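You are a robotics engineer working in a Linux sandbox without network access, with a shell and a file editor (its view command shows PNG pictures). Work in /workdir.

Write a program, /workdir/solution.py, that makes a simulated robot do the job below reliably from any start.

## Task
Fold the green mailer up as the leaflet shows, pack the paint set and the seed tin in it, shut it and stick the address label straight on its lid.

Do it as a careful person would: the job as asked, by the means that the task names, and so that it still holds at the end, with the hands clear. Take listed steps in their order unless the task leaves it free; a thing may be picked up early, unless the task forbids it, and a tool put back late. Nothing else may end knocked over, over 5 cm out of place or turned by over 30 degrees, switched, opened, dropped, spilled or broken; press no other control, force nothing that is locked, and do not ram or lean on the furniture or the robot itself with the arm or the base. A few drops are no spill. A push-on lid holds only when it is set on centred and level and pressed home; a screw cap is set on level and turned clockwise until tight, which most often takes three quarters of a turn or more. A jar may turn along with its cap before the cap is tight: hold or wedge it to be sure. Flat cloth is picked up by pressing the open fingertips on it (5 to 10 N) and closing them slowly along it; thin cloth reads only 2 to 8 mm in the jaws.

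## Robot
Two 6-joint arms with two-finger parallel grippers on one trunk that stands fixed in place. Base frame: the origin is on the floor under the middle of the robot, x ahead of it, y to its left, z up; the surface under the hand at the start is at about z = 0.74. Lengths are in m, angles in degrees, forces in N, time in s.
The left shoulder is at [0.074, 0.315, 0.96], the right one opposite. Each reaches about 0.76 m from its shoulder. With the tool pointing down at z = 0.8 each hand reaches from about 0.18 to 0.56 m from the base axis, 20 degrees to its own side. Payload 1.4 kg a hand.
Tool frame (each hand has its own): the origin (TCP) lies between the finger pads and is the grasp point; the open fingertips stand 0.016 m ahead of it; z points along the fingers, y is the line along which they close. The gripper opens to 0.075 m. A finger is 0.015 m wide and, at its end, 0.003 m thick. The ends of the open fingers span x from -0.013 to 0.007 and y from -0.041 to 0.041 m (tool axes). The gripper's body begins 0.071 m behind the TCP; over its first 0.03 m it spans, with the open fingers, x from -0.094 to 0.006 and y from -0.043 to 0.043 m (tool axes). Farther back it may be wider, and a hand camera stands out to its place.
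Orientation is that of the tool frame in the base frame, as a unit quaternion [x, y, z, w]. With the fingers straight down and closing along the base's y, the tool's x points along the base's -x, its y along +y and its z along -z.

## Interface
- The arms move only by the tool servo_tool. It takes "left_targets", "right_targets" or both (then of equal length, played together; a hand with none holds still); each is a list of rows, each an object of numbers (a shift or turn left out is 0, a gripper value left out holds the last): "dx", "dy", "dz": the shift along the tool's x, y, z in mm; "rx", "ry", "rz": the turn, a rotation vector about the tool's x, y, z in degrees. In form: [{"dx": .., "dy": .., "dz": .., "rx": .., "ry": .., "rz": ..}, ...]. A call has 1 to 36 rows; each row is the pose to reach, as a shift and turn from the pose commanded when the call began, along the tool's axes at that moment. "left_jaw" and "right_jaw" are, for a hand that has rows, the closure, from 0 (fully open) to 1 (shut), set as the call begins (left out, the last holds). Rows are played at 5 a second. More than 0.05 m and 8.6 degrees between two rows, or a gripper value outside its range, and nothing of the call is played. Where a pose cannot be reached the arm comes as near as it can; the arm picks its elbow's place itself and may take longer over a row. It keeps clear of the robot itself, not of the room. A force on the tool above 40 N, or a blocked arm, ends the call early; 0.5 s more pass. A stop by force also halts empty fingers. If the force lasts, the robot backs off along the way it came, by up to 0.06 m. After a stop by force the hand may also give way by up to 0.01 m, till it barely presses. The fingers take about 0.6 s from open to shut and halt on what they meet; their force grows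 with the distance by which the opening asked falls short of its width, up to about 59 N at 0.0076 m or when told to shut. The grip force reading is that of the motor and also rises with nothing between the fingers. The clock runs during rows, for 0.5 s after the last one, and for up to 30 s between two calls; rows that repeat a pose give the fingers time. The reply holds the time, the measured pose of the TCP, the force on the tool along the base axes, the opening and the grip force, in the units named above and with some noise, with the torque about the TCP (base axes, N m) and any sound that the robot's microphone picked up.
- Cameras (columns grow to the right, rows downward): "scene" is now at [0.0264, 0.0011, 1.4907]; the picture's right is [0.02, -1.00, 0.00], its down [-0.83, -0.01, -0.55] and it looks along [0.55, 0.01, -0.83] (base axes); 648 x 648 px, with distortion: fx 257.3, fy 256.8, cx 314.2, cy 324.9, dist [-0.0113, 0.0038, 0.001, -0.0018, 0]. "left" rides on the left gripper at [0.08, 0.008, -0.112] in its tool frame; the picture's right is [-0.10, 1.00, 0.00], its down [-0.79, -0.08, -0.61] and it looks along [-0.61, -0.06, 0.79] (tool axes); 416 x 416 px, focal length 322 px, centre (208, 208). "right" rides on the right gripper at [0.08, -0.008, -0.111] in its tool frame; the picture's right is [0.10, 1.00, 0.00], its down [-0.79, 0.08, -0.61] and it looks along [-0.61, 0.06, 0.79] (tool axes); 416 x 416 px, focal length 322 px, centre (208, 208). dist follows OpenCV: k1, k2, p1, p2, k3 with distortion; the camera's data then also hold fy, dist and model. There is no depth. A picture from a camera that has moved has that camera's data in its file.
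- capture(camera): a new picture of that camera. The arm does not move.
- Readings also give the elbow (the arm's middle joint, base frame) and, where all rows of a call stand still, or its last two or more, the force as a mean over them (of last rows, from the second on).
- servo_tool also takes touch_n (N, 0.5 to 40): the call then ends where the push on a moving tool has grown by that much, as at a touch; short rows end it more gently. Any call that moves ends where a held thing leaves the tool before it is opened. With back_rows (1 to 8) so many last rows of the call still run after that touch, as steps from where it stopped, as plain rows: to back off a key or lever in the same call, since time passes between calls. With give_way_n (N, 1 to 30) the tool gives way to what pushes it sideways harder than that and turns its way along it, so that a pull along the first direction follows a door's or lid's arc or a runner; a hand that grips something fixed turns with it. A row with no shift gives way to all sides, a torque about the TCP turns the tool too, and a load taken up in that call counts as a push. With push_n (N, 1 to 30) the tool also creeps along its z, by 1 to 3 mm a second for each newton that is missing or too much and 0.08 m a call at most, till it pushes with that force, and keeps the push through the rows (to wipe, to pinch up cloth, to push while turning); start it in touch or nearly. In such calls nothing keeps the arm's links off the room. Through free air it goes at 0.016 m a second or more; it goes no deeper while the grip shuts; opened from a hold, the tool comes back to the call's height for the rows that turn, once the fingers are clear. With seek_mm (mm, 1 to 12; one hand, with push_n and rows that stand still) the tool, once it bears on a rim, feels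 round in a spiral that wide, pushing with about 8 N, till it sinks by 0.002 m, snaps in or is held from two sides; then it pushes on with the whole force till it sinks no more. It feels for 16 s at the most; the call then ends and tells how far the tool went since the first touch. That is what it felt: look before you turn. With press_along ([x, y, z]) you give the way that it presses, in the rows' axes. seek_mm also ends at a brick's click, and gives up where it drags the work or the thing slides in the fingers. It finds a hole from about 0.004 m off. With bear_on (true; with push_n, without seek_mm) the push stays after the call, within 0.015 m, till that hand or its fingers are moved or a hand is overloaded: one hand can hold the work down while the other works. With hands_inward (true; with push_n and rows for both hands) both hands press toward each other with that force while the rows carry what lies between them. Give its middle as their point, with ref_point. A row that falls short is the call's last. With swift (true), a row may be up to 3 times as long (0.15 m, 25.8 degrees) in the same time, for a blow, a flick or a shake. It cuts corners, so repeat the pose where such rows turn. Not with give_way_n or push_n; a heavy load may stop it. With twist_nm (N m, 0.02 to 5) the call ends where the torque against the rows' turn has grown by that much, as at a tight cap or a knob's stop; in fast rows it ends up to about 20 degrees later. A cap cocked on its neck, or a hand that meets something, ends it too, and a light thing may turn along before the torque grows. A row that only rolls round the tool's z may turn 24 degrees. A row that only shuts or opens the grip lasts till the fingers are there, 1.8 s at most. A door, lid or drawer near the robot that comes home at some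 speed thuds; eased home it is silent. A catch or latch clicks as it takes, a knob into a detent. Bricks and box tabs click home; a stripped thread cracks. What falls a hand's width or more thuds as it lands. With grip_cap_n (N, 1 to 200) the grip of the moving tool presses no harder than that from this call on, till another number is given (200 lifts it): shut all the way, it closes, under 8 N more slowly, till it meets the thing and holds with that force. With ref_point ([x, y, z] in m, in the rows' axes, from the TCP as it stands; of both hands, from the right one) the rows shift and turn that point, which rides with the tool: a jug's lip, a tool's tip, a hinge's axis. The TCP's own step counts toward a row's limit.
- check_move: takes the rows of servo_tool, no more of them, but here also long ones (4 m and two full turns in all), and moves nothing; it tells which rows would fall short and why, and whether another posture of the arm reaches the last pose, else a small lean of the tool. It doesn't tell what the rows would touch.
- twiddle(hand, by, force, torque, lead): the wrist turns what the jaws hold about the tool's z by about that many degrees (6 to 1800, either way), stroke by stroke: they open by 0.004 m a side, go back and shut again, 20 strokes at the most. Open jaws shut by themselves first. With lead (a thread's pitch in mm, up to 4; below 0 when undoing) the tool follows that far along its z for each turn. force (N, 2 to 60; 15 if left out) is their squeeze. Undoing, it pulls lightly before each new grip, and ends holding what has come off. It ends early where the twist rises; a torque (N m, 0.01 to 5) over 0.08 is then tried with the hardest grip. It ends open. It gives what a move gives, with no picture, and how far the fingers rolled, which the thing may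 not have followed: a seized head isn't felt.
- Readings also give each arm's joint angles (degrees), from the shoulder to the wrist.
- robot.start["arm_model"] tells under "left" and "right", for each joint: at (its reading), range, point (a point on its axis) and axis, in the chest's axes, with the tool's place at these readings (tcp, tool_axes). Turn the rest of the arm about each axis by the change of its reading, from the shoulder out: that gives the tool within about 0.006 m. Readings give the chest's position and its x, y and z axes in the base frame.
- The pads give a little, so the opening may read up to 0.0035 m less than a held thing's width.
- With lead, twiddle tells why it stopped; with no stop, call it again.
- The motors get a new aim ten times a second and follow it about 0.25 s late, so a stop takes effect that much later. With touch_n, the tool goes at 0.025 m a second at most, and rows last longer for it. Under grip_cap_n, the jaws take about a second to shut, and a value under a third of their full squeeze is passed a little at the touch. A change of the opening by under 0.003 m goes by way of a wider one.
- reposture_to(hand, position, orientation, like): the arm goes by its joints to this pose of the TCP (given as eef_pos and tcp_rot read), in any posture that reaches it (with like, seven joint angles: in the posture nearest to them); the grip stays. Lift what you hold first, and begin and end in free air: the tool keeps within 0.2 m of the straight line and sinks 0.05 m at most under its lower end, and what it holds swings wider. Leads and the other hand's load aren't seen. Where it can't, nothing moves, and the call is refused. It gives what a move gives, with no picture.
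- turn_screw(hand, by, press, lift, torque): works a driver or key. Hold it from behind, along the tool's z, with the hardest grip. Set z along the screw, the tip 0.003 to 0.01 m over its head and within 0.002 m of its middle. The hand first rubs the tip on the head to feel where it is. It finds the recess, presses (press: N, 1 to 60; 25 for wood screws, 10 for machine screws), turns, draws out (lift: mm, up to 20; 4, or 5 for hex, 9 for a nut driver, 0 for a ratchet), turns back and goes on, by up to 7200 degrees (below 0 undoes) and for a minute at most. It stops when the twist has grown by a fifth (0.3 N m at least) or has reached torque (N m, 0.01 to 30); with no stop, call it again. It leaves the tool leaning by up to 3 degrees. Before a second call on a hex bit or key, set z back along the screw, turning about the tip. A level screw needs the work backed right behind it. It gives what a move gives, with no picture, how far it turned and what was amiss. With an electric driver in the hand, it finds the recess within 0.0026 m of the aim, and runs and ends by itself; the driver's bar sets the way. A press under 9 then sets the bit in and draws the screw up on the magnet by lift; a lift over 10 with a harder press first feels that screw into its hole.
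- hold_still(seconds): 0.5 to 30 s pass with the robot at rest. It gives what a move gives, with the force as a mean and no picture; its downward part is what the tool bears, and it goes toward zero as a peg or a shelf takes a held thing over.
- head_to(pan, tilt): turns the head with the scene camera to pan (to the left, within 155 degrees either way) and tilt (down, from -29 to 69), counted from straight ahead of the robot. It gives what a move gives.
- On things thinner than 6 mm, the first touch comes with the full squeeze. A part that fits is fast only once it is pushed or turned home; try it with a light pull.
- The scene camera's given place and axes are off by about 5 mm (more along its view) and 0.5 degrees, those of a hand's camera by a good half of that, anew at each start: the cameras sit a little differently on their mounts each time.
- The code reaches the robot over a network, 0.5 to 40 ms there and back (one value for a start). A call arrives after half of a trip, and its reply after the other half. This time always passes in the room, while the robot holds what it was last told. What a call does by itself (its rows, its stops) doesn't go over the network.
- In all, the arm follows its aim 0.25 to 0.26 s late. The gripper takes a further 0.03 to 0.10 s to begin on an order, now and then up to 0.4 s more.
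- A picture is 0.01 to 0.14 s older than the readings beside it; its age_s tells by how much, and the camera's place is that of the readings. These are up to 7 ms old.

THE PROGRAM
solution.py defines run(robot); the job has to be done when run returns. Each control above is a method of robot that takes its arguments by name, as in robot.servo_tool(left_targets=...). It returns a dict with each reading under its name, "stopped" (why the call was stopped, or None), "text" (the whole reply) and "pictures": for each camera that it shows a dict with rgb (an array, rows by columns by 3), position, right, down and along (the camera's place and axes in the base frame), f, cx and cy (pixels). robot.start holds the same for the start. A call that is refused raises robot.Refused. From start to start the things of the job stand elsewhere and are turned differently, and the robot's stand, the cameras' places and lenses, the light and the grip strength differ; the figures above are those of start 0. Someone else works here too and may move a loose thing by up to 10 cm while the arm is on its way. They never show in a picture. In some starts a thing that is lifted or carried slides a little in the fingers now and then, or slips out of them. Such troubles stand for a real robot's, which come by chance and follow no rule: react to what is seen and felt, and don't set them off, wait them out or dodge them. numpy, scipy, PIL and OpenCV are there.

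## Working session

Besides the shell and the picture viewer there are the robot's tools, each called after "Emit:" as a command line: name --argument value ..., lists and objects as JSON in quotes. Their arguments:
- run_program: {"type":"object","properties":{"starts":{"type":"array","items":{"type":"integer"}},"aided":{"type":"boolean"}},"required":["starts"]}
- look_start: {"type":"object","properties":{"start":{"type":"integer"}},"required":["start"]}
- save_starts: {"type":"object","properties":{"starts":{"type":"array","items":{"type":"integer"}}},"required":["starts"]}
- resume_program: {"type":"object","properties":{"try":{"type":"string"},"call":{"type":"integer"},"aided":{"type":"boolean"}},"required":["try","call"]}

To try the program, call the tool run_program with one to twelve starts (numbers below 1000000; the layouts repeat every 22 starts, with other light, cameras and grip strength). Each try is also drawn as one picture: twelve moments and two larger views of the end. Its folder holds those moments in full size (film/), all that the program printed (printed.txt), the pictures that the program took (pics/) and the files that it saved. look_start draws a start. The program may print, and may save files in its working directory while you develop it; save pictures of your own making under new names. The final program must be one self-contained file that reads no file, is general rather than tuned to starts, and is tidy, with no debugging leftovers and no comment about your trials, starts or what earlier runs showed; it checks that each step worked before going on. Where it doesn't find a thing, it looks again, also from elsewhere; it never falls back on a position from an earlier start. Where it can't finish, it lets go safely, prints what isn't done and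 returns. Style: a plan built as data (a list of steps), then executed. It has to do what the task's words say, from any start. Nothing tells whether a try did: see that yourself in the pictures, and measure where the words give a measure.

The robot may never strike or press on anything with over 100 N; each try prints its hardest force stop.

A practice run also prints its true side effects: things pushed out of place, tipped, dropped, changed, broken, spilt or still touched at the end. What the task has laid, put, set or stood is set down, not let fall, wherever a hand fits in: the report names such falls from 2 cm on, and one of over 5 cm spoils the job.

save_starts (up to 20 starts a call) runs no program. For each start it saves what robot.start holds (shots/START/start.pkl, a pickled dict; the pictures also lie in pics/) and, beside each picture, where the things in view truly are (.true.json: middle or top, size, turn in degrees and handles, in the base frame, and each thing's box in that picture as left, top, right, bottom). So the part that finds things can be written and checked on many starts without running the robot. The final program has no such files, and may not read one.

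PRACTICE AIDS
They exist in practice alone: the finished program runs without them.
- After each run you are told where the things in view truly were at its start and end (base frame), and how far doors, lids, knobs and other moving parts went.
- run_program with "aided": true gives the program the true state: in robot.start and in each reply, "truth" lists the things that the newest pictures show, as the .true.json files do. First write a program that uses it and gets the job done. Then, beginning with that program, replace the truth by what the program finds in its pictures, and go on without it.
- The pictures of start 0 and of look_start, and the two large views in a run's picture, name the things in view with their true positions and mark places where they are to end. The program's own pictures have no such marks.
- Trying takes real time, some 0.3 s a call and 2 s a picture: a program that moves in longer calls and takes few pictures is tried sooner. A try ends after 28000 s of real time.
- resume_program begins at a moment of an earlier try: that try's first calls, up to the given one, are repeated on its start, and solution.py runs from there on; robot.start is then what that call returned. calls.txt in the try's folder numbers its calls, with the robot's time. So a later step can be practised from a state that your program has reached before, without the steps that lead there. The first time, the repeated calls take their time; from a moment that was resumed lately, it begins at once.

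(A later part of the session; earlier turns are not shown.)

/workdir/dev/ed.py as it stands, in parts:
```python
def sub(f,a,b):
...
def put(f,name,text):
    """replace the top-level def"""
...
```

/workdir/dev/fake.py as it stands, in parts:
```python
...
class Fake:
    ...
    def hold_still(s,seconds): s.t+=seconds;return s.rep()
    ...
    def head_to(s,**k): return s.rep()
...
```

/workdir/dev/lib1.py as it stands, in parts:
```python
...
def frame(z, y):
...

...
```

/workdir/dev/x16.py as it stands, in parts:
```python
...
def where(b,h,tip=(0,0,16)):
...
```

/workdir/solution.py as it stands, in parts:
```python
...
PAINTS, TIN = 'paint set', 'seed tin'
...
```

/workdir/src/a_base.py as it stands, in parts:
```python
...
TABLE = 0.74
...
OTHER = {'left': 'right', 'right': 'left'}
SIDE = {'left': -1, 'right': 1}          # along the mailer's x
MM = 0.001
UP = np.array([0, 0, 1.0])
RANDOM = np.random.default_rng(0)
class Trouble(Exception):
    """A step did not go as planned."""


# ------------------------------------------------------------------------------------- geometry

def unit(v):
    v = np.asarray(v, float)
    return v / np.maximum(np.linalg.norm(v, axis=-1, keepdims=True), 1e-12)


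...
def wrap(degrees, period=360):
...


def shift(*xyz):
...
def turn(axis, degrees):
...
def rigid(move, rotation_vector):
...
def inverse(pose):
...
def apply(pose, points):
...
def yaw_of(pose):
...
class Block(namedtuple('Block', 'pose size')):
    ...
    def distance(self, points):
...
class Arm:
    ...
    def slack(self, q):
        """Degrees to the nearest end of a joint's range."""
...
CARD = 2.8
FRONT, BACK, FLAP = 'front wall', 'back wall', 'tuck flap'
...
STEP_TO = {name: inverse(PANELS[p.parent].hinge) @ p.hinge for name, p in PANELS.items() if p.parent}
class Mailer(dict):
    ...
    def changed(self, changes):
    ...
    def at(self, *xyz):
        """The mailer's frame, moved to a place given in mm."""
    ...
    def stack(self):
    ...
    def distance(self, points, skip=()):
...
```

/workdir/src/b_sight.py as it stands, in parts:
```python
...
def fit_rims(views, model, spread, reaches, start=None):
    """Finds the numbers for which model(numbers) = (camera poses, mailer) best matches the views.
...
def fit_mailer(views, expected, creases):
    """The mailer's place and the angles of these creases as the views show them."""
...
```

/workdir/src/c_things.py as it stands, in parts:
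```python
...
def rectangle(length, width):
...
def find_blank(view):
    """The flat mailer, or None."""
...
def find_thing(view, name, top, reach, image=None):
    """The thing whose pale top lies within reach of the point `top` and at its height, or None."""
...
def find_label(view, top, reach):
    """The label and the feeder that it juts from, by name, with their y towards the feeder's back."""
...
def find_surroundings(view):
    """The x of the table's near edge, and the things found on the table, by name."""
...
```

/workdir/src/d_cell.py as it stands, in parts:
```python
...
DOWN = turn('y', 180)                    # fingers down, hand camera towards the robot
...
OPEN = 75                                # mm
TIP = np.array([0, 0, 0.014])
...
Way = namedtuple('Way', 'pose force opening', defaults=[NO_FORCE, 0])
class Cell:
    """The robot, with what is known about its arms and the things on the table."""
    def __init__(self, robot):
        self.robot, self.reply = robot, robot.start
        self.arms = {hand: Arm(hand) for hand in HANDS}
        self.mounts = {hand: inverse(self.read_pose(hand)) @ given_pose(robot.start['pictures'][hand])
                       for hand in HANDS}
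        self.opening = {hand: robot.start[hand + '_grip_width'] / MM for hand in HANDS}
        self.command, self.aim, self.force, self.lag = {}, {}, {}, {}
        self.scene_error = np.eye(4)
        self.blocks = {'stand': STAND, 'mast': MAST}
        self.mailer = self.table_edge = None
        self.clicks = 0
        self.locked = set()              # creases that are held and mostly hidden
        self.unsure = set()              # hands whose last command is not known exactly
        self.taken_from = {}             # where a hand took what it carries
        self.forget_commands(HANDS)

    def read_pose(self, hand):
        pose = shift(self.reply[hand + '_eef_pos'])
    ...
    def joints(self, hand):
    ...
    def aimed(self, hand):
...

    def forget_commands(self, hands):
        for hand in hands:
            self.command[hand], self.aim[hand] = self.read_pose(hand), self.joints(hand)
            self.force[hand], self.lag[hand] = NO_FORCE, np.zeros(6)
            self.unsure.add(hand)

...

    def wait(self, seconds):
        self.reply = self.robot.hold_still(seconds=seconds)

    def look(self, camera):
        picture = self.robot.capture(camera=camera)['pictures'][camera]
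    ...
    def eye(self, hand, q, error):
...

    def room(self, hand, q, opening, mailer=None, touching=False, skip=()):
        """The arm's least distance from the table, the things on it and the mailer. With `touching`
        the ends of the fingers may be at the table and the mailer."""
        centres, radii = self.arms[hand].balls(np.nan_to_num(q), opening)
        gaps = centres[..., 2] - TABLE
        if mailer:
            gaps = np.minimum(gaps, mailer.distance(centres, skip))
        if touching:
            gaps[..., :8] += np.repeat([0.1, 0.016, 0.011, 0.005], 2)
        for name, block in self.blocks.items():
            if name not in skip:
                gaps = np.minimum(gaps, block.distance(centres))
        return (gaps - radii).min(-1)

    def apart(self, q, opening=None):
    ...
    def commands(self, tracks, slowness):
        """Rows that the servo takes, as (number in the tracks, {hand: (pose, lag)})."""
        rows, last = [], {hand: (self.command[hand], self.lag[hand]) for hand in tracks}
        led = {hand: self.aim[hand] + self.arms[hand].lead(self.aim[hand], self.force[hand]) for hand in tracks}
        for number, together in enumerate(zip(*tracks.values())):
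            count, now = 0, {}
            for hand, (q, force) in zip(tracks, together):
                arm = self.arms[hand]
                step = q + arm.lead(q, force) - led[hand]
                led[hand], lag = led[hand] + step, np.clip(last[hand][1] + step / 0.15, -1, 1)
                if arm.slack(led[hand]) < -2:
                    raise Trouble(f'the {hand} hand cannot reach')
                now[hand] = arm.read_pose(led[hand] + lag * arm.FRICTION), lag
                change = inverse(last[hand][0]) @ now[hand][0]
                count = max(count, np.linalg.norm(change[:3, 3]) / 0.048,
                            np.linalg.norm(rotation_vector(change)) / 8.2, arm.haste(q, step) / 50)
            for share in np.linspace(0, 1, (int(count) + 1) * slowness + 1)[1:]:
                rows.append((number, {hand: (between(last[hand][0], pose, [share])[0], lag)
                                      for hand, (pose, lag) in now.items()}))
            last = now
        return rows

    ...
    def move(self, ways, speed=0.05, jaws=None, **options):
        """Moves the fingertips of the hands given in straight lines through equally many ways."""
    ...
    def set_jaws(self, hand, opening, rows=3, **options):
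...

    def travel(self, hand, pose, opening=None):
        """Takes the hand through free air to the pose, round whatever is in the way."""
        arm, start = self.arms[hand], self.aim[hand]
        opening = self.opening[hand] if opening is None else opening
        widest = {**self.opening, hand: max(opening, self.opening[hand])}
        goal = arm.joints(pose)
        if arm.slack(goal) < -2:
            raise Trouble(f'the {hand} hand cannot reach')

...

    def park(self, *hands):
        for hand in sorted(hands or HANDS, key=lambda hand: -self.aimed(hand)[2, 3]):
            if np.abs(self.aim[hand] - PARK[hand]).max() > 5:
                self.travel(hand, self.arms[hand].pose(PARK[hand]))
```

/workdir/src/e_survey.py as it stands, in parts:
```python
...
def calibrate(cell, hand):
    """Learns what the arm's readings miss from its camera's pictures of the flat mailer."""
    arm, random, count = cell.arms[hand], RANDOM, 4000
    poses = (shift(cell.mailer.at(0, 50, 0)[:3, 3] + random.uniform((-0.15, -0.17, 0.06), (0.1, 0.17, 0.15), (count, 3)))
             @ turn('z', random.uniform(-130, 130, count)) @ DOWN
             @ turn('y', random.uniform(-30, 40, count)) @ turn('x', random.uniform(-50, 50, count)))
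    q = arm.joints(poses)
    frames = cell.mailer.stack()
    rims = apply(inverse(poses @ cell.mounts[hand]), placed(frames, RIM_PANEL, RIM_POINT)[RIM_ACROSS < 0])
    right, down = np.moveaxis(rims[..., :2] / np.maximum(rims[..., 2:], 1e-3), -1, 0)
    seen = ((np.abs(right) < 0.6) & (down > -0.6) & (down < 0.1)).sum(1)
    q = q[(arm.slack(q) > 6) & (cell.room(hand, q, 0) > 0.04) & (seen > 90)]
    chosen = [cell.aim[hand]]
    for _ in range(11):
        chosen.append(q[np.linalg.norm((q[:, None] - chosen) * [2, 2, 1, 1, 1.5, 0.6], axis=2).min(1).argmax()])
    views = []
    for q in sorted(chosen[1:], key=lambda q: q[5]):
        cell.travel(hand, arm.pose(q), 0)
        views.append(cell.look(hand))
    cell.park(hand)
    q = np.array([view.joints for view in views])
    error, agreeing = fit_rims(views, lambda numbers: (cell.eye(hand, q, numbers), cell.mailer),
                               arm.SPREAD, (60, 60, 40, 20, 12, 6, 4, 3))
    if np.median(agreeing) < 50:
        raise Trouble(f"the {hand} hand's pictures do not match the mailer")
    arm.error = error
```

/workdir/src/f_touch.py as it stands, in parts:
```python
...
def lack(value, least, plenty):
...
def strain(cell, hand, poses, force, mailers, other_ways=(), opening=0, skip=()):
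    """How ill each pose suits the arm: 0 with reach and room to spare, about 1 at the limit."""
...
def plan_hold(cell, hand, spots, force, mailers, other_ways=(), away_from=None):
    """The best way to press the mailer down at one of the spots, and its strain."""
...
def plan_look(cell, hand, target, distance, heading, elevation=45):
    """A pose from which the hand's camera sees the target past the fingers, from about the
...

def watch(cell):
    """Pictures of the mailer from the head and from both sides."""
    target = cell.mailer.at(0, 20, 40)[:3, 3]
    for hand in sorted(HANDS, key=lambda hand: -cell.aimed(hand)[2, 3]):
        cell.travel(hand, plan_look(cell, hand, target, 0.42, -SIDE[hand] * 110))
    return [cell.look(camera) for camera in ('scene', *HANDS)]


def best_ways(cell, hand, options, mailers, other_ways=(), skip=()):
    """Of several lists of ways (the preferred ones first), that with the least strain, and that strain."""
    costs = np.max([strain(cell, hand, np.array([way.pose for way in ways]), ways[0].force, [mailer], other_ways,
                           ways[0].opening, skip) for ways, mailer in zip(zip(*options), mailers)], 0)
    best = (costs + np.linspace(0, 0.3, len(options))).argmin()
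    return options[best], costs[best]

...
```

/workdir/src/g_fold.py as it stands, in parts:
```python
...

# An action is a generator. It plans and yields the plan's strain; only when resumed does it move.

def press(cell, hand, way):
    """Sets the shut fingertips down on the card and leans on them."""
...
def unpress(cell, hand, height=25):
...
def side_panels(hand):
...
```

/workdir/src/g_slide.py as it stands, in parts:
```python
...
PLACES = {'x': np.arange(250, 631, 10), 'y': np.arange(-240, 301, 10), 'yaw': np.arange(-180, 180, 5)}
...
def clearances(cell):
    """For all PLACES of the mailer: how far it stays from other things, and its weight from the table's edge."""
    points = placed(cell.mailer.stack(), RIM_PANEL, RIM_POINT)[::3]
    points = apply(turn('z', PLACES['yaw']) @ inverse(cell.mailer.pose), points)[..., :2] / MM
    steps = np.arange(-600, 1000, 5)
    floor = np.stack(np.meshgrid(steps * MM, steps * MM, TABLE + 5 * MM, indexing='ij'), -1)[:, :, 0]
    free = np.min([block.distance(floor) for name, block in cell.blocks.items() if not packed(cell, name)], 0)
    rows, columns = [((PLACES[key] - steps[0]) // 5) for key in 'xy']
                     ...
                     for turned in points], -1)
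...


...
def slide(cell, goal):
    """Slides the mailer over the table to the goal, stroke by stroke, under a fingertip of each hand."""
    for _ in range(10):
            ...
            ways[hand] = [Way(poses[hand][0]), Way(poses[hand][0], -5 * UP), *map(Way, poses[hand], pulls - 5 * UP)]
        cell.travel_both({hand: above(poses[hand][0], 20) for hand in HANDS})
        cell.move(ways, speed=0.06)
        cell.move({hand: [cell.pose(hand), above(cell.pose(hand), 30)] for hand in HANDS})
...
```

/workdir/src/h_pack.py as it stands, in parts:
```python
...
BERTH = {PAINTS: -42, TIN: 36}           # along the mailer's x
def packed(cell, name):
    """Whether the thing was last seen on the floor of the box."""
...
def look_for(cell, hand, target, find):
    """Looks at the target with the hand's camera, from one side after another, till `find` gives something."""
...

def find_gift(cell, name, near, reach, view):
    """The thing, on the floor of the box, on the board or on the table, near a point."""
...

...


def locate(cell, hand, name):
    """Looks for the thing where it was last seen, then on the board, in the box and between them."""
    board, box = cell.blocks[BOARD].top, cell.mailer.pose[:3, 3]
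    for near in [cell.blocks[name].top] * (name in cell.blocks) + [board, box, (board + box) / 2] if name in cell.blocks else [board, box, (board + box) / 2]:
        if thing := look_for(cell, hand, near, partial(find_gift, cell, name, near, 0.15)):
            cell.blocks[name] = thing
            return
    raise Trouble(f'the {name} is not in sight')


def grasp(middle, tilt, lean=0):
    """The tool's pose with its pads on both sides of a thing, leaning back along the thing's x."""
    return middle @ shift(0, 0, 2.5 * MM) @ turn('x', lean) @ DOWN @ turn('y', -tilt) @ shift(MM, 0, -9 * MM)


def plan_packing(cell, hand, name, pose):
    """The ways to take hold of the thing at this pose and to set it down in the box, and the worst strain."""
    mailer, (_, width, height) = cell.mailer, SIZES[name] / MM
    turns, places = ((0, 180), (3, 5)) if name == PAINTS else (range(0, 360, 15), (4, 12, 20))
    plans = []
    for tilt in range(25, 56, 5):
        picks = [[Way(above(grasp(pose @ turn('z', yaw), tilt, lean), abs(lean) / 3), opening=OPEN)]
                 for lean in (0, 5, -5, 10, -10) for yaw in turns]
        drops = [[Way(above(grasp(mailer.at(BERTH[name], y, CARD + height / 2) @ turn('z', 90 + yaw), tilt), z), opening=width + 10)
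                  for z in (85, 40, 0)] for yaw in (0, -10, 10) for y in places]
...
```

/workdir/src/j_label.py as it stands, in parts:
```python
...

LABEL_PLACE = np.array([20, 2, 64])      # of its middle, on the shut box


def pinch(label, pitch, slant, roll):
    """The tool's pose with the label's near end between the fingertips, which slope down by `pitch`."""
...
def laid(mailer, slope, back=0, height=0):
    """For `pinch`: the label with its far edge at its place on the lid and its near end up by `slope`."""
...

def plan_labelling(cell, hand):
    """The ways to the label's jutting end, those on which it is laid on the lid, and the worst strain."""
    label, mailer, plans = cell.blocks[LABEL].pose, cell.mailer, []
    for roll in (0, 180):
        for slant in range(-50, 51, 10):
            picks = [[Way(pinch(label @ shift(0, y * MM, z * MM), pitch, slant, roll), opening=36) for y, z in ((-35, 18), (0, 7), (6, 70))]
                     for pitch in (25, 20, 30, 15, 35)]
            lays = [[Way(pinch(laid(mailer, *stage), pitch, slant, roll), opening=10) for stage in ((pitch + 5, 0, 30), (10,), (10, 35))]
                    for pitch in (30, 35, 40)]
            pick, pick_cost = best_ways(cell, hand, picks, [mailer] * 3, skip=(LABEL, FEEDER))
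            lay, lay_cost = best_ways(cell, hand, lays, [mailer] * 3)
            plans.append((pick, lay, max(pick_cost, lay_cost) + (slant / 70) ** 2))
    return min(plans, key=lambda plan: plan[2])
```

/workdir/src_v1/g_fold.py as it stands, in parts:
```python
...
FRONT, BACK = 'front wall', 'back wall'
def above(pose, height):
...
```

```bash
cd /workdir && python3 - <<'E'
import sys,re;sys.path.insert(0,'dev')
from ed import *
sub('d',"        self.taken_from = {}             # where a hand took what it carries\n","""        self.taken_from = {}             # where a hand took what it carries
        self.found = set()               # things seen from near by and not touched since
        self.packed = {}                 # things seen in the box, in the mailer's frame
""")
sub('d','''    def wait(self, seconds):
        self.reply = self.robot.hold_still(seconds=seconds)
''','''    def wait(self, seconds):
        self.reply = self.robot.hold_still(seconds=seconds)
        self.clicks += 'click' in self.reply['text']
''')
sub('d','''            gaps = np.minimum(gaps, mailer.distance(centres, skip))
        if touching:
            gaps[..., :8] += np.repeat([0.1, 0.016, 0.011, 0.005], 2)
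''','''            gaps = np.minimum(gaps, mailer.distance(centres, skip))
        if touching:
            gaps[..., :8] += np.repeat([0.1, 0.016, 0.011, 0.005], 2)
        for block in self.packed.values():
            gaps = np.minimum(gaps, block.distance(apply(inverse(mailer.pose), centres)))
''')
sub('src/g_slide.py',"for name, block in cell.blocks.items() if not packed(cell, name)]","for block in cell.blocks.values()]")
sub('d','''    def park(self, *hands):''','''    def travel_both(self, poses):
        """Takes both hands, shut, to their poses; each makes way for the other if need be."""
        for hand in HANDS:
            if self.apart({**self.aim, hand: self.arms[hand].joints(poses[hand])}) < 0.02 and hand == HANDS[0]:
                self.park(OTHER[hand])
            self.travel(hand, poses[hand], 0)

    def park(self, *hands):''')
# make way automatically instead
s=open('src/d_cell.py').read();s=re.sub(r'    def travel_both.*?\n\n','',s,flags=re.S)
s=s.replace('''            raise Trouble(f'the {hand} hand cannot reach')

        def room(q):''','''            raise Trouble(f'the {hand} hand cannot reach')
        if self.idle(OTHER[hand]) and self.apart({**self.aim, hand: goal}, widest) < 0.04:
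            self.park(OTHER[hand])

        def room(q):''')
s=s.replace('''    def forget_commands(self''','''    def idle(self, hand):
        return hand not in self.taken_from and self.room(hand, self.aim[hand], 0, self.mailer) > 0.022

    def forget_commands(self''')
open('src/d_cell.py','w').write(s)
sub('src/g_slide.py',"        cell.travel_both({hand: above(poses[hand][0], 20) for hand in HANDS})\n","            cell.travel(hand, above(poses[hand][0], 20), 0)\n")
put('f','watch','''
def watch(cell):
    """Pictures of the mailer from the head and from both sides."""
    target = cell.mailer.at(0, 20, 40)[:3, 3]
    for hand in sorted(HANDS, key=lambda hand: -cell.aimed(hand)[2, 3]):
        cell.travel(hand, plan_look(cell, hand, target, 0.42, -SIDE[hand] * 110))
    return [cell.look(camera) for camera in ('scene', *HANDS)]


def observe(cell, views=None, hidden=()):
    """Brings the mailer's state up to date."""
    creases = [name for name in STEP_TO if 'top' not in name and name not in cell.locked and name not in hidden]
    cell.mailer = fit_mailer(views or watch(cell), cell.mailer, creases)
''')
put('e','survey','''
def look_round(cell, wanted):
    """Notes what the head sees on the table, from further places till `wanted(view)` holds."""
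    cell.park()
    for pan, tilt in ((0, 58), (20, 50), (-20, 50), (0, 66)):
        cell.reply = cell.robot.head_to(pan=pan, tilt=tilt)
        view = cell.look('scene')
        cell.table_edge, things = find_surroundings(view)
        cell.blocks.update({name: thing for name, thing in things.items() if name not in cell.packed})
        if wanted(view):
            return view
    raise Trouble('the mailer, the board, the label and the leaflet are not all in sight')


def survey(cell):
    """Finds everything, and from the flat mailer's known size how the head's camera sits."""
    yield 0
    view = look_round(cell, lambda view: {BOARD, LABEL, 'leaflet'} <= set(cell.blocks) and find_blank(view))
    given, blank = view.pose, find_blank(view)

    def model(numbers):
        return ([given @ rigid(numbers[:3] * MM, numbers[3:6])],
                blank.changed({key: blank[key] + n for key, n in zip(('x', 'y', 'yaw'), numbers[6:])}))

    numbers, _ = fit_rims([view], model, [4, 4, 6, 0.5, 0.5, 0.5, 20, 20, 10], (6, 3, 2, 2))
    cell.mailer = model(numbers)[1]
    cell.scene_error = cell.scene_error @ inverse(given) @ view.pose
''')
sub('e','''    arm, random, count = cell.arms[hand], RANDOM, 4000
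''','''    yield 0
    arm, random, count = cell.arms[hand], RANDOM, 6000
''')
sub('e',"cell.room(hand, q, 0) > 0.04","cell.room(hand, q, 0, cell.mailer) > 0.04")
sub('e',"range(11)","range(13)")
sub('e','''    q = np.array([view.joints for view in views])
''','''    before, cell.mailer = cell.mailer, fit_mailer([cell.look('scene')], cell.mailer, [])
    if np.abs(before.pose - cell.mailer.pose)[:3, 3].max() > 3 * MM:
        raise Trouble('the mailer has been moved')
    cell.mailer, q = before, np.array([view.joints for view in views])
''')
sub('d',"opening, mailer=None, touching","opening, mailer, touching")
s=open('src/h_pack.py').read();s=re.sub(r'def packed.*?\n\n\n','''def in_box(cell, point):
    return np.all(np.abs(apply(inverse(cell.mailer.pose), point)[:2]) < (0.085, 0.055))


''',s,1,flags=re.S);open('src/h_pack.py','w').write(s)
put('h','find_gift','''
def find_gift(cell, name, near, view):
    """The thing, lying near a point on the floor of the box, the board or the table; or None."""
    def top(point):
        on_board = cell.blocks[BOARD].distance(np.r_[point[:2], TABLE + MM]) <= 0
        return np.r_[point[:2], TABLE + SIZES[name][2] + (CARD * MM if in_box(cell, point) else SIZES[BOARD][2] * on_board)]

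    thing = find_thing(view, name, top(near), 0.15)
    return thing and find_thing(view, name, top(thing.top), 0.03)
''')
put('h','locate','''
def locate(cell, hand, name):
    """Looks for the thing where it should be, then on the board, in the box and on the way between them."""
    yield 0
    board, box = cell.blocks[BOARD].top, cell.mailer.pose[:3, 3]
    for near in (cell.blocks.get(name, cell.blocks[BOARD]).top, (board + box) / 2, box, board):
        if thing := look_for(cell, hand, near, partial(find_gift, cell, name, near)):
            cell.blocks[name] = thing
            cell.found.add(name)
            if in_box(cell, thing.top):
                cell.packed[name] = Block(inverse(cell.mailer.pose) @ cell.blocks.pop(name).pose, thing.size)
            return
    look_round(cell, bool)
    raise Trouble(f'the {name} is not in sight')


def confirm(cell, hand, name):
    """A last look, from the hand that is about to take the thing, in case someone has moved it."""
    cell.found.discard(name)
    view, known = cell.look(hand), cell.blocks[name]
    thing = find_thing(view, name, known.top, 0.02)
    if not thing or np.linalg.norm(thing.top - known.top) > 7 * MM:
        raise Trouble(f'the {name} has been moved')
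''')
open('src/h_pack.py','a').write('''

def within_reach(cell, hand, name):
    return name in cell.packed or name in cell.found and plan_picking(cell, hand, name, cell.blocks[name].pose)[1] < 1.5


def draw_nearer(cell, hand, name):
    """With both fingertips on its top, draws the thing to where the hand can take it, and turns it."""
    block, (length, _, height) = cell.blocks[name], SIZES[name]
    inward = unit((cell.arms[hand].foot[:3, 3] - block.top) * (1, 1, 0))
    goals = [shift(apply(turn('z', veer), inward) * far * MM) @ block.pose @ turn('z', yaw)
             for far in (50, 80, 110) for veer in (0, 25, -25) for yaw in (0, 20, -20, 40, -40)]
    plans = []
    for goal in goals:
        options = [[Way(pose @ shift(0, 0, height / 2) @ turn('z', yaw) @ DOWN @ turn('y', -tilt) @ shift(-3 * MM, 0, -16 * MM),
                        -3 * UP, 0.6 * length / MM) for pose in (block.pose, goal)]
                   for tilt in range(20, 71, 10) for yaw in ((90, -90) if name == PAINTS else range(0, 360, 30))]
        ways, cost = best_ways(cell, hand, options, [cell.mailer] * 2, skip=(name, BOARD))
        ends = apply(goal, np.outer((-0.35, 0, 0.35), (length, 0, 0)))
        room = min(cell.mailer.distance(ends).min(), *[other.distance(ends).min() for key, other in cell.blocks.items() if key not in (name, BOARD)])
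        off_board = cell.blocks[BOARD].distance(np.r_[goal[:2, 3], TABLE + 4 * MM]) > -3 * MM
        plans.append((max(cost, plan_picking(cell, hand, name, goal)[1]) + lack(room, 0.02, 0.03) + off_board, ways, goal))
    worst, (first, last), goal = min(plans, key=lambda plan: plan[0])
    yield worst
    cell.travel(hand, above(first.pose, 60), first.opening)
    confirm(cell, hand, name)
    cell.move({hand: [first.pose, first, Way(last.pose, last.force + 1.5 * inward)]}, speed=0.04)
    cell.move({hand: [cell.pose(hand), above(cell.pose(hand), 30)]})
    cell.blocks[name] = Block(goal, block.size)
    perform(locate(cell, hand, name))


def pack(cell, hand, name):
    block, other = cell.blocks[name], OTHER[hand]
    pick, (over, _, drop), worst = plan_packing(cell, hand, name)
    yield worst
    cell.travel(other, plan_look(cell, other, apply(over.pose, TIP), 0.33, -SIDE[other] * 100, 50), OPEN)
    cell.travel(hand, above(pick.pose, 60), OPEN)
    confirm(cell, hand, name)
    cell.move({hand: [pick] * 2})
    cell.set_jaws(hand, 0, 8, grip_cap_n=25)
    length, width, _ = block.size / MM
    if abs(cell.grip(hand) - width + 1) > 6:
        cell.set_jaws(hand, OPEN)
        raise Trouble(f'the fingers have missed the {name}')
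    held = inverse(pick.pose) @ cell.blocks.pop(name).pose
    cell.taken_from[hand] = pick
    cell.arms[hand].load = [(*apply(held, (x * MM, 0, 0)) / MM, width / 2 + 3) for x in np.linspace(-0.6, 0.6, 5) * (length - width)]
    try:
        cell.move({hand: [above(pick.pose, 30)]})
        cell.travel(hand, over.pose)
        if cell.grip(hand) < width - 12:
            raise Trouble(f'the {name} has slipped out of the fingers')
        expected = Block(cell.pose(hand) @ held, block.size).top
        seen = find_thing(cell.look(other), name, expected, 0.03)
        along = unit(drop.pose[:3, 2] * (1, 1, 0))
        down = shift(along * ((expected - seen.top) @ along if seen else 0)) @ drop.pose
        for height in (85, 50, 8):
            cell.move({hand: [above(down, height)] * 2})
            if cell.pose(hand)[2, 3] > cell.aimed(hand)[2, 3] + 9 * MM:
                raise Trouble(f'the {name} does not go down into the box')
        cell.move({hand: [Way(down, -1.5 * UP)] * 2}, speed=0.02)
    finally:
        cell.last_seen[name] = Block(cell.pose(hand) @ held, block.size).top
    cell.release(hand, drop.opening)
    cell.move({hand: [down, above(down, 20) @ shift(0, 0, -5 * MM), above(drop.pose, 85)]})
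    perform(locate(cell, hand, name))
''')
put('h','plan_packing','''
def plan_picking(cell, hand, name, pose, tilts=(35, 45, 55)):
    """The way to take hold of the thing at this pose, and its strain."""
    picks = [[Way(above(grasp(pose @ turn('z', yaw), tilt, lean), abs(lean) / 3), opening=OPEN)] for lean in (0, 5, -5, 10, -10)
             for yaw in ((0, 180) if name == PAINTS else range(0, 360, 15)) for tilt in tilts]
    (pick,), cost = best_ways(cell, hand, picks, [cell.mailer], skip=(name, BOARD))
    return pick, cost


def plan_packing(cell, hand, name):
    """The ways to take hold of the thing and to set it down in the box, and the worst strain."""
    mailer, (_, width, height), plans = cell.mailer, SIZES[name] / MM, []
    for tilt in range(25, 56, 5):
        drops = [[Way(above(grasp(mailer.at(BERTH[name], y, CARD + height / 2) @ turn('z', 90 + yaw), tilt), z), opening=width + 10)
                  for z in (85, 40, 0)] for yaw in (0, -10, 10) for y in ((3, 5) if name == PAINTS else (4, 12, 20))]
        pick, pick_cost = plan_picking(cell, hand, name, cell.blocks[name].pose, [tilt])
        drop, drop_cost = best_ways(cell, hand, drops, [mailer] * 3, skip=(name,))
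        plans.append((pick, drop, max(pick_cost, drop_cost)))
    return min(plans, key=lambda plan: plan[2] + 2 * abs(plan[0].pose[2, 1]))
''')
sub('h',"(cell.blocks.get(name, cell.blocks[BOARD]).top, (board","(cell.last_seen.pop(name, cell.blocks.get(name, cell.blocks[BOARD]).top), (board")
sub('d',"        self.found = set() ","        self.last_seen = {}              # where a carried thing was when it left the hand\n        self.found = set() ")
sub('d','''    def travel(self, hand''','''    def release(self, hand, opening):
        self.set_jaws(hand, opening)
        self.arms[hand].load = []
        del self.taken_from[hand]

    def travel(self, hand''')
open('src/j_label.py','a').write('''

def locate_label(cell, hand):
    yield 0
    near = cell.blocks[LABEL].top
    things = look_for(cell, hand, near, lambda view: find_label(view, near, 0.12))
    if not things:
        look_round(cell, bool)
        raise Trouble('the label is not on its feeder')
    cell.blocks.update(things)
    cell.found.add(LABEL)


def slip_of_label(cell, hand, held):
    """How the label has moved in the fingers (tool frame), as the other hand sees it; None if it does not."""
    plane = cell.pose(hand) @ held

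    def find(view):
        view.pose = inverse(plane) @ view.pose
        return find_thing(view, LABEL, (0, 0, 0), 0.03)

    if seen := look_for(cell, OTHER[hand], plane[:3, 3], find):
        return held @ shift(seen.top) @ turn('z', wrap(yaw_of(seen.pose), 180)) @ inverse(held)
    return None


def stick_label(cell, hand):
    """Peels the label off and lays it down from its far edge on. The other hand holds it there
    while the fingers leave its glue."""
    (near, astride, peeled), (pitch, *grip), worst = plan_labelling(cell, hand)
    mailer, other = cell.mailer, OTHER[hand]
    over, *down, away = [pinch(laid(mailer, *stage), pitch, *grip)
                         for stage in ((pitch + 5, 0, 30), (pitch + 5,), (25,), (16,), (10,), (10, 35))]
    hold, cost = plan_hold(cell, other, [LABEL_PLACE + (0, 24, 0)], -3 * UP, [mailer], [Way(down[-1], opening=10)])
    yield max(worst, cost)
    cell.travel(hand, near.pose, near.opening)
    confirm(cell, hand, LABEL)
    on_feeder = cell.blocks.pop(LABEL)
    try:
        cell.move({hand: [astride] * 2}, speed=0.03)
        cell.set_jaws(hand, 0, 8, grip_cap_n=60)
        cell.taken_from[hand] = astride
        cell.move({hand: [peeled]}, speed=0.02)
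        held = inverse(pinch(np.eye(4), -DROOP, *grip))
        cell.arms[hand].load = [(*point / MM, 14) for point in apply(held, rectangle(0.04, 0.04) + (0, 0.012, 0))]
        cell.travel(hand, over)
        slip = slip_of_label(cell, hand, held)
        if slip is None:
            raise Trouble('the label is not in the fingers')
    except Trouble:
        cell.blocks[LABEL] = on_feeder
        raise
    over, *down, away = np.array([over, *down, away]) @ inverse(slip)
    cell.taken_from[hand] = Way(down[-1], opening=10)
    cell.arms[hand].load = []
    cell.move({hand: [over, *down]}, speed=0.02)
    press(cell, other, hold)
    cell.release(hand, 10)
    cell.move({hand: [away, above(away, 20) @ shift(0, 0, -0.02)]}, speed=0.02)
    unpress(cell, other)


def label_on_lid(cell, hand):
    """The label's pose in the mailer's frame."""
    place = cell.mailer.at(*LABEL_PLACE)[:3, 3]
    label = look_for(cell, hand, place, lambda view: find_thing(view, LABEL, place, 0.08))
    if not label:
        raise Trouble('the label is not on the lid')
    return inverse(cell.mailer.pose) @ label.pose


def press_label(cell, hand):
    """Dabs the label down all over."""
    yield 0
    label = label_on_lid(cell, hand)
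    way, _ = plan_hold(cell, hand, [label[:3, 3] / MM], -5 * UP, [cell.mailer], [Way(cell.aimed(OTHER[hand]))])
    dabs = [shift((cell.mailer.pose @ label)[:3, :3] @ (x * MM, y * MM, 0)) @ way.pose
            for x, onward in ((0, 1), (16, -1), (-16, 1)) for y in np.linspace(31, -31, 6) * onward]
    cell.travel(hand, above(dabs[0], 20), 0)
    cell.move({hand: [step for dab in dabs for step in (above(dab, 8), above(dab, 8), Way(dab, way.force), Way(dab, way.force), above(dab, 8))]})
    unpress(cell, hand)
    if abs(wrap(yaw_of(label_on_lid(cell, hand)), 180)) > 8:
        raise Trouble('the label is askew')
''')
sub('j',"LABEL_PLACE = np.array([20, 2, 64])      # of its middle, on the shut box\n","LABEL_PLACE = np.array([20, 2, 64])      # of its middle, on the shut box\nDROOP = 5                                # degrees by which it hangs from the fingers\n")
put('j','plan_labelling','''
def plan_labelling(cell, hand):
    """The ways to the label's jutting end, the (pitch, slant, roll) with which it is laid, and the worst strain."""
    label, mailer, plans = cell.blocks[LABEL].pose, cell.mailer, []
    for grip in [(slant, roll) for slant in range(-50, 51, 10) for roll in (0, 180)]:
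        picks = [[Way(pinch(label @ shift(0, y * MM, z * MM), pitch, *grip), opening=36) for y, z in ((-35, 18), (0, 7), (6, 70))]
                 for pitch in (25, 20, 30, 15, 35)]
        pick, pick_cost = best_ways(cell, hand, picks, [mailer] * 3, skip=(LABEL, FEEDER))
        for pitch in (30, 35, 40):
            lay = [Way(pinch(laid(mailer, *stage), pitch, *grip), opening=10) for stage in ((pitch + 5, 0, 30), (10,), (10, 35))]
            cost = max(pick_cost, best_ways(cell, hand, [lay], [mailer] * 3)[1])
            plans.append((pick, (pitch, *grip), cost + (grip[0] / 80) ** 2 + (pitch - 30) / 50))
    return min(plans, key=lambda plan: plan[2])
''')
sub('a','''    """A step did not go as planned."""
''','''    """A step did not go as planned."""


def perform(action):
    """An action is a generator: it plans and yields the plan's strain; only when resumed does it move."""
    for _ in action:
        pass
''')
sub('src/g_fold.py',"# An action is a generator. It plans and yields the plan's strain; only when resumed does it move.\n\n","")
E
cat > src/k_plan.py <<'E'


# ----------------------------------------------------------------------------------------- plan

# Where the mailer should lie: about this x (mm) and yaw, and so far (mm) from the table's edge.
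Station = namedtuple('Station', 'x yaw footing')
NEAR, REARING, FOLDING, SHUTTING = Station(345, -90, 15), Station(405, -85, 105), Station(405, -90, 70), Station(430, -90, 70)

# creases: for each, the least angle that shows success, and the usual one. proof: a further test.
# needs: earlier steps that must still hold. hides: creases out of sight afterwards. ease: the strain
# above which a better place for the mailer is sought. Unless `vital`, a failed step is passed over.
Step = namedtuple('Step', 'what action args station creases needs proof hides ease vital',
                  defaults=[(), None, {}, (), lambda cell: True, (), 1.2, True])


def make_plan():
    wings, walls = [hand + ' lid wing' for hand in HANDS], [f'stand the {wall} up' for wall in (FRONT, BACK)]
    plan = [
        Step('find everything on the table', survey),
        *[Step(f'calibrate the {hand} arm', calibrate, [hand]) for hand in HANDS],
        Step('prise a lid wing up', prise_wing, ['left'], NEAR, {wings[0]: (14, 25)}),
        Step('crease the front wall', crease_front, ['left'], REARING, {FRONT: (20, 36)}, ['prise a lid wing up'], ease=1.8),
        Step('crease the back wall', raise_back, ['left'], FOLDING, {BACK: (28, 45)}, ['prise a lid wing up'], ease=1.8),
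        Step(walls[0], stand_front, ['left'], FOLDING, {FRONT: (74, 83)}),
        Step(walls[1], stand_back, ['left'], FOLDING, {BACK: (74, 83), 'lid': (-20, 4)}, ease=1.5),
        *[Step(f'fold the {hand} {end} ear in', fold_ear, [hand, end + ' wall'], FOLDING, {f'{hand} {end} ear': (70, 82)})
          for hand in HANDS for end in ('back', 'front')],
        *[Step(f'prise the {hand} side up', prise_side, [hand], FOLDING, {hand + ' inner wall': (11, 20)}) for hand in HANDS]]
    for hand in HANDS:
        outer, top, inner, *ears = side_panels(hand)
        plan += [
            Step(f'raise the {hand} side', raise_side, [hand], FOLDING, {outer: (35, 50), top: (0, 37), inner: (10, 27)},
                 [*walls, *[f'fold the {ear} in' for ear in ears], f'prise the {hand} side up']),
            Step(f'roll the {hand} side in', roll_side, [hand], FOLDING, {outer: (75, 90), top: (0, 90), inner: (65, 90)}, ease=1.6),
            Step(f"click the {hand} side's tabs home", seat_side, [hand], proof=lambda cell, inner=inner: inner in cell.locked, vital=False)]
    for name in GIFTS:
        plan += [
            Step(f'find the {name}', locate, ['left', name], proof=lambda cell, name=name: name in cell.found),
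            Step(f'bring the {name} within reach', draw_nearer, ['left', name], needs=[f'find the {name}'],
                 proof=partial(within_reach, hand='left', name=name)),
            Step(f'pack the {name}', pack, ['left', name], SHUTTING, needs=[f'bring the {name} within reach'],
                 proof=lambda cell, name=name: name in cell.packed, ease=1.6)]
    return plan + [
        *[Step(f'fold the {wing} in', fold_wing, [hand], SHUTTING, {wing: (78, 88)}, ease=2) for hand, wing in zip(HANDS, wings)],
        Step('crease the tuck flap', fold_flap, ['left'], SHUTTING, {FLAP: (35, 52), 'lid': (-20, 0)}, ease=2),
        Step('lower the lid', lower_lid, ['left'], SHUTTING, {'lid': (35, 48)}, [f'fold the {wing} in' for wing in wings], ease=2),
        Step('tuck the flap in', tuck_flap, ['left'], None, {'lid': (64, 75), FLAP: (0, 97)}, hides=[FLAP, FRONT, BACK, *wings]),
        Step('press the lid shut', press_lid, ['left'], None, {'lid': (86, 94), FLAP: (0, 86)}),
        Step('find the label', locate_label, ['right'], proof=lambda cell: LABEL in cell.found),
        Step('stick the label on the lid', stick_label, ['right'], SHUTTING, needs=['find the label'], ease=1.5),
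        Step('press the label down', press_label, ['left'], creases={'lid': (86, 94)}, needs=['press the lid shut'])]


def imagined(cell, mailer):
    twin = copy(cell)
    twin.mailer = mailer
    return twin


def choose_place(cell, step, strain_here):
    """Where the mailer should lie for the step, which is rehearsed at the likeliest places."""
    mailer, station = cell.mailer, step.station
    least = cell.table_edge / MM + station.footing

    def oddness(x, y, yaw):
        return ((x - max(station.x, least)) / 70) ** 2 + ((y + 10) / 200) ** 2 + (wrap(yaw - station.yaw) / 45) ** 2 + lack(x, least - 15, least)

    odd = oddness(mailer['x'], mailer['y'], mailer['yaw'])
    if strain_here < step.ease and odd < 0.4:
        return mailer
    places = np.stack(np.meshgrid(*PLACES.values(), indexing='ij'), -1).reshape(-1, 3)
    odds = oddness(*places.T) + lack(clearances(cell)[0].ravel(), 0.002, 0.025) ** 2
    best, least_cost, fresh = mailer, strain_here + odd - 0.2, np.ones(len(places), bool)
    for count in range(40):
        number = np.where(fresh, odds, np.inf).argmin()
        if odds[number] > least_cost or count > 0 and least_cost < step.ease + count / 12:
            break
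        there = mailer.changed(dict(zip(PLACES, map(float, places[number]))))
        cost = next(step.action(imagined(cell, there), *step.args)) + odds[number]
        if cost < least_cost:
            best, least_cost = there, cost
        fresh &= np.linalg.norm((places - places[number]) / (28, 45, 9), axis=1) > 1 + count / 30
    return best


def let_go(cell):
    """Takes the hands off the mailer and puts back what they carry."""
    for hand in HANDS:
        with suppress(Trouble, cell.robot.Refused):
            cell.move({hand: [cell.pose(hand)]}, jaws={} if hand in cell.taken_from else {hand: min(cell.grip(hand) + 15, OPEN)})
            if not cell.idle(hand):
                pose, arm = cell.pose(hand), cell.arms[hand]
                exits = np.array([above(pose, up) @ shift(0, 0, -back * MM) for up, back in ((40, 0), (25, 25), (5, 40), (15, 0))])
                q = arm.joints(exits)
                cell.move({hand: [exits[np.where(arm.slack(q) > 1, cell.room(hand, q, 0, cell.mailer), -1).argmax()]]})
    for hand, way in list(cell.taken_from.items()):
        with suppress(Trouble, cell.robot.Refused):
            if cell.grip(hand) > 10 or way.opening < OPEN:
                cell.travel(hand, above(way.pose, 40))
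                cell.move({hand: [way]})
            cell.release(hand, way.opening)
            cell.move({hand: [cell.aimed(hand) @ shift(0, 0, -0.04)]})


class Foreman:
    """Carries a plan out, checking each step and trying it again where it has failed."""

    TRIES = 4

    def __init__(self, cell, plan):
        self.cell, self.steps = cell, {step.what: step for step in plan}
        self.tried, self.finished, self.failures = set(), set(), Counter()

    def bent(self, step):
        return all(self.cell.mailer[name] >= least for name, (least, _) in step.creases.items())

    def holds(self, step):
        if step.proof is not Step._field_defaults['proof']:
            return step.proof(self.cell)
        return step.what in (self.tried if step.creases else self.finished) and self.bent(step)

    def prepare(self, step):
        """The step's action, planned and ready, with the mailer at a place that suits it."""
        action = step.action(self.cell, *step.args)
        worst = next(action)
        if step.station and (place := choose_place(self.cell, step, worst)) is not self.cell.mailer:
            slide(self.cell, place)
            action = step.action(self.cell, *step.args)
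            worst = next(action)
        if worst > 5:
            raise Trouble('the hands have no room for it')
        return action

    def attempt(self, step):
        cell = self.cell
        try:
            action = self.prepare(step)
            self.tried.add(step.what)
            perform(action)
            self.finished.add(step.what)
        except (Trouble, cell.robot.Refused) as trouble:
            print(f'Trying to {step.what}: {trouble}')
            let_go(cell)
        if step.creases or step.station:
            before, cell.mailer = cell.mailer, cell.mailer.changed({name: usual for name, (_, usual) in step.creases.items()})
            views = watch(cell)
            observe(cell, views, step.hides)
            if self.bent(step):
                cell.locked.update(step.hides)
            else:
                cell.mailer = before.changed({key: cell.mailer[key] for key in PLACES})
                observe(cell, views)

    def ensure(self, step):
        while not self.holds(step):
            if self.failures[step.what] >= self.TRIES:
                raise Trouble(f'could not {step.what}')
            for what in step.needs:
                self.ensure(self.steps[what])
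            if not self.holds(step):
                self.attempt(step)
                self.failures[step.what] += not self.holds(step)

    def carry_out(self):
        """Gives the steps that are not done."""
        undone = list(self.steps)
        for step in self.steps.values():
            try:
                self.ensure(step)
                undone.remove(step.what)
            except (Trouble, self.cell.robot.Refused) as trouble:
                print(f'Giving up on the step to {step.what}: {trouble}')
                if step.vital:
                    break
        return undone


def run(robot):
    cell = Cell(robot)
    undone = Foreman(cell, make_plan()).carry_out()
    let_go(cell)
    with suppress(Trouble, robot.Refused):
        cell.park()
    print('Not done: ' + '; '.join(undone) if undone else 'The mailer is folded, packed, shut and labelled.')
E
```

```text
<stdin>:101: DeprecationWarning: 'count' is passed as positional argument
```

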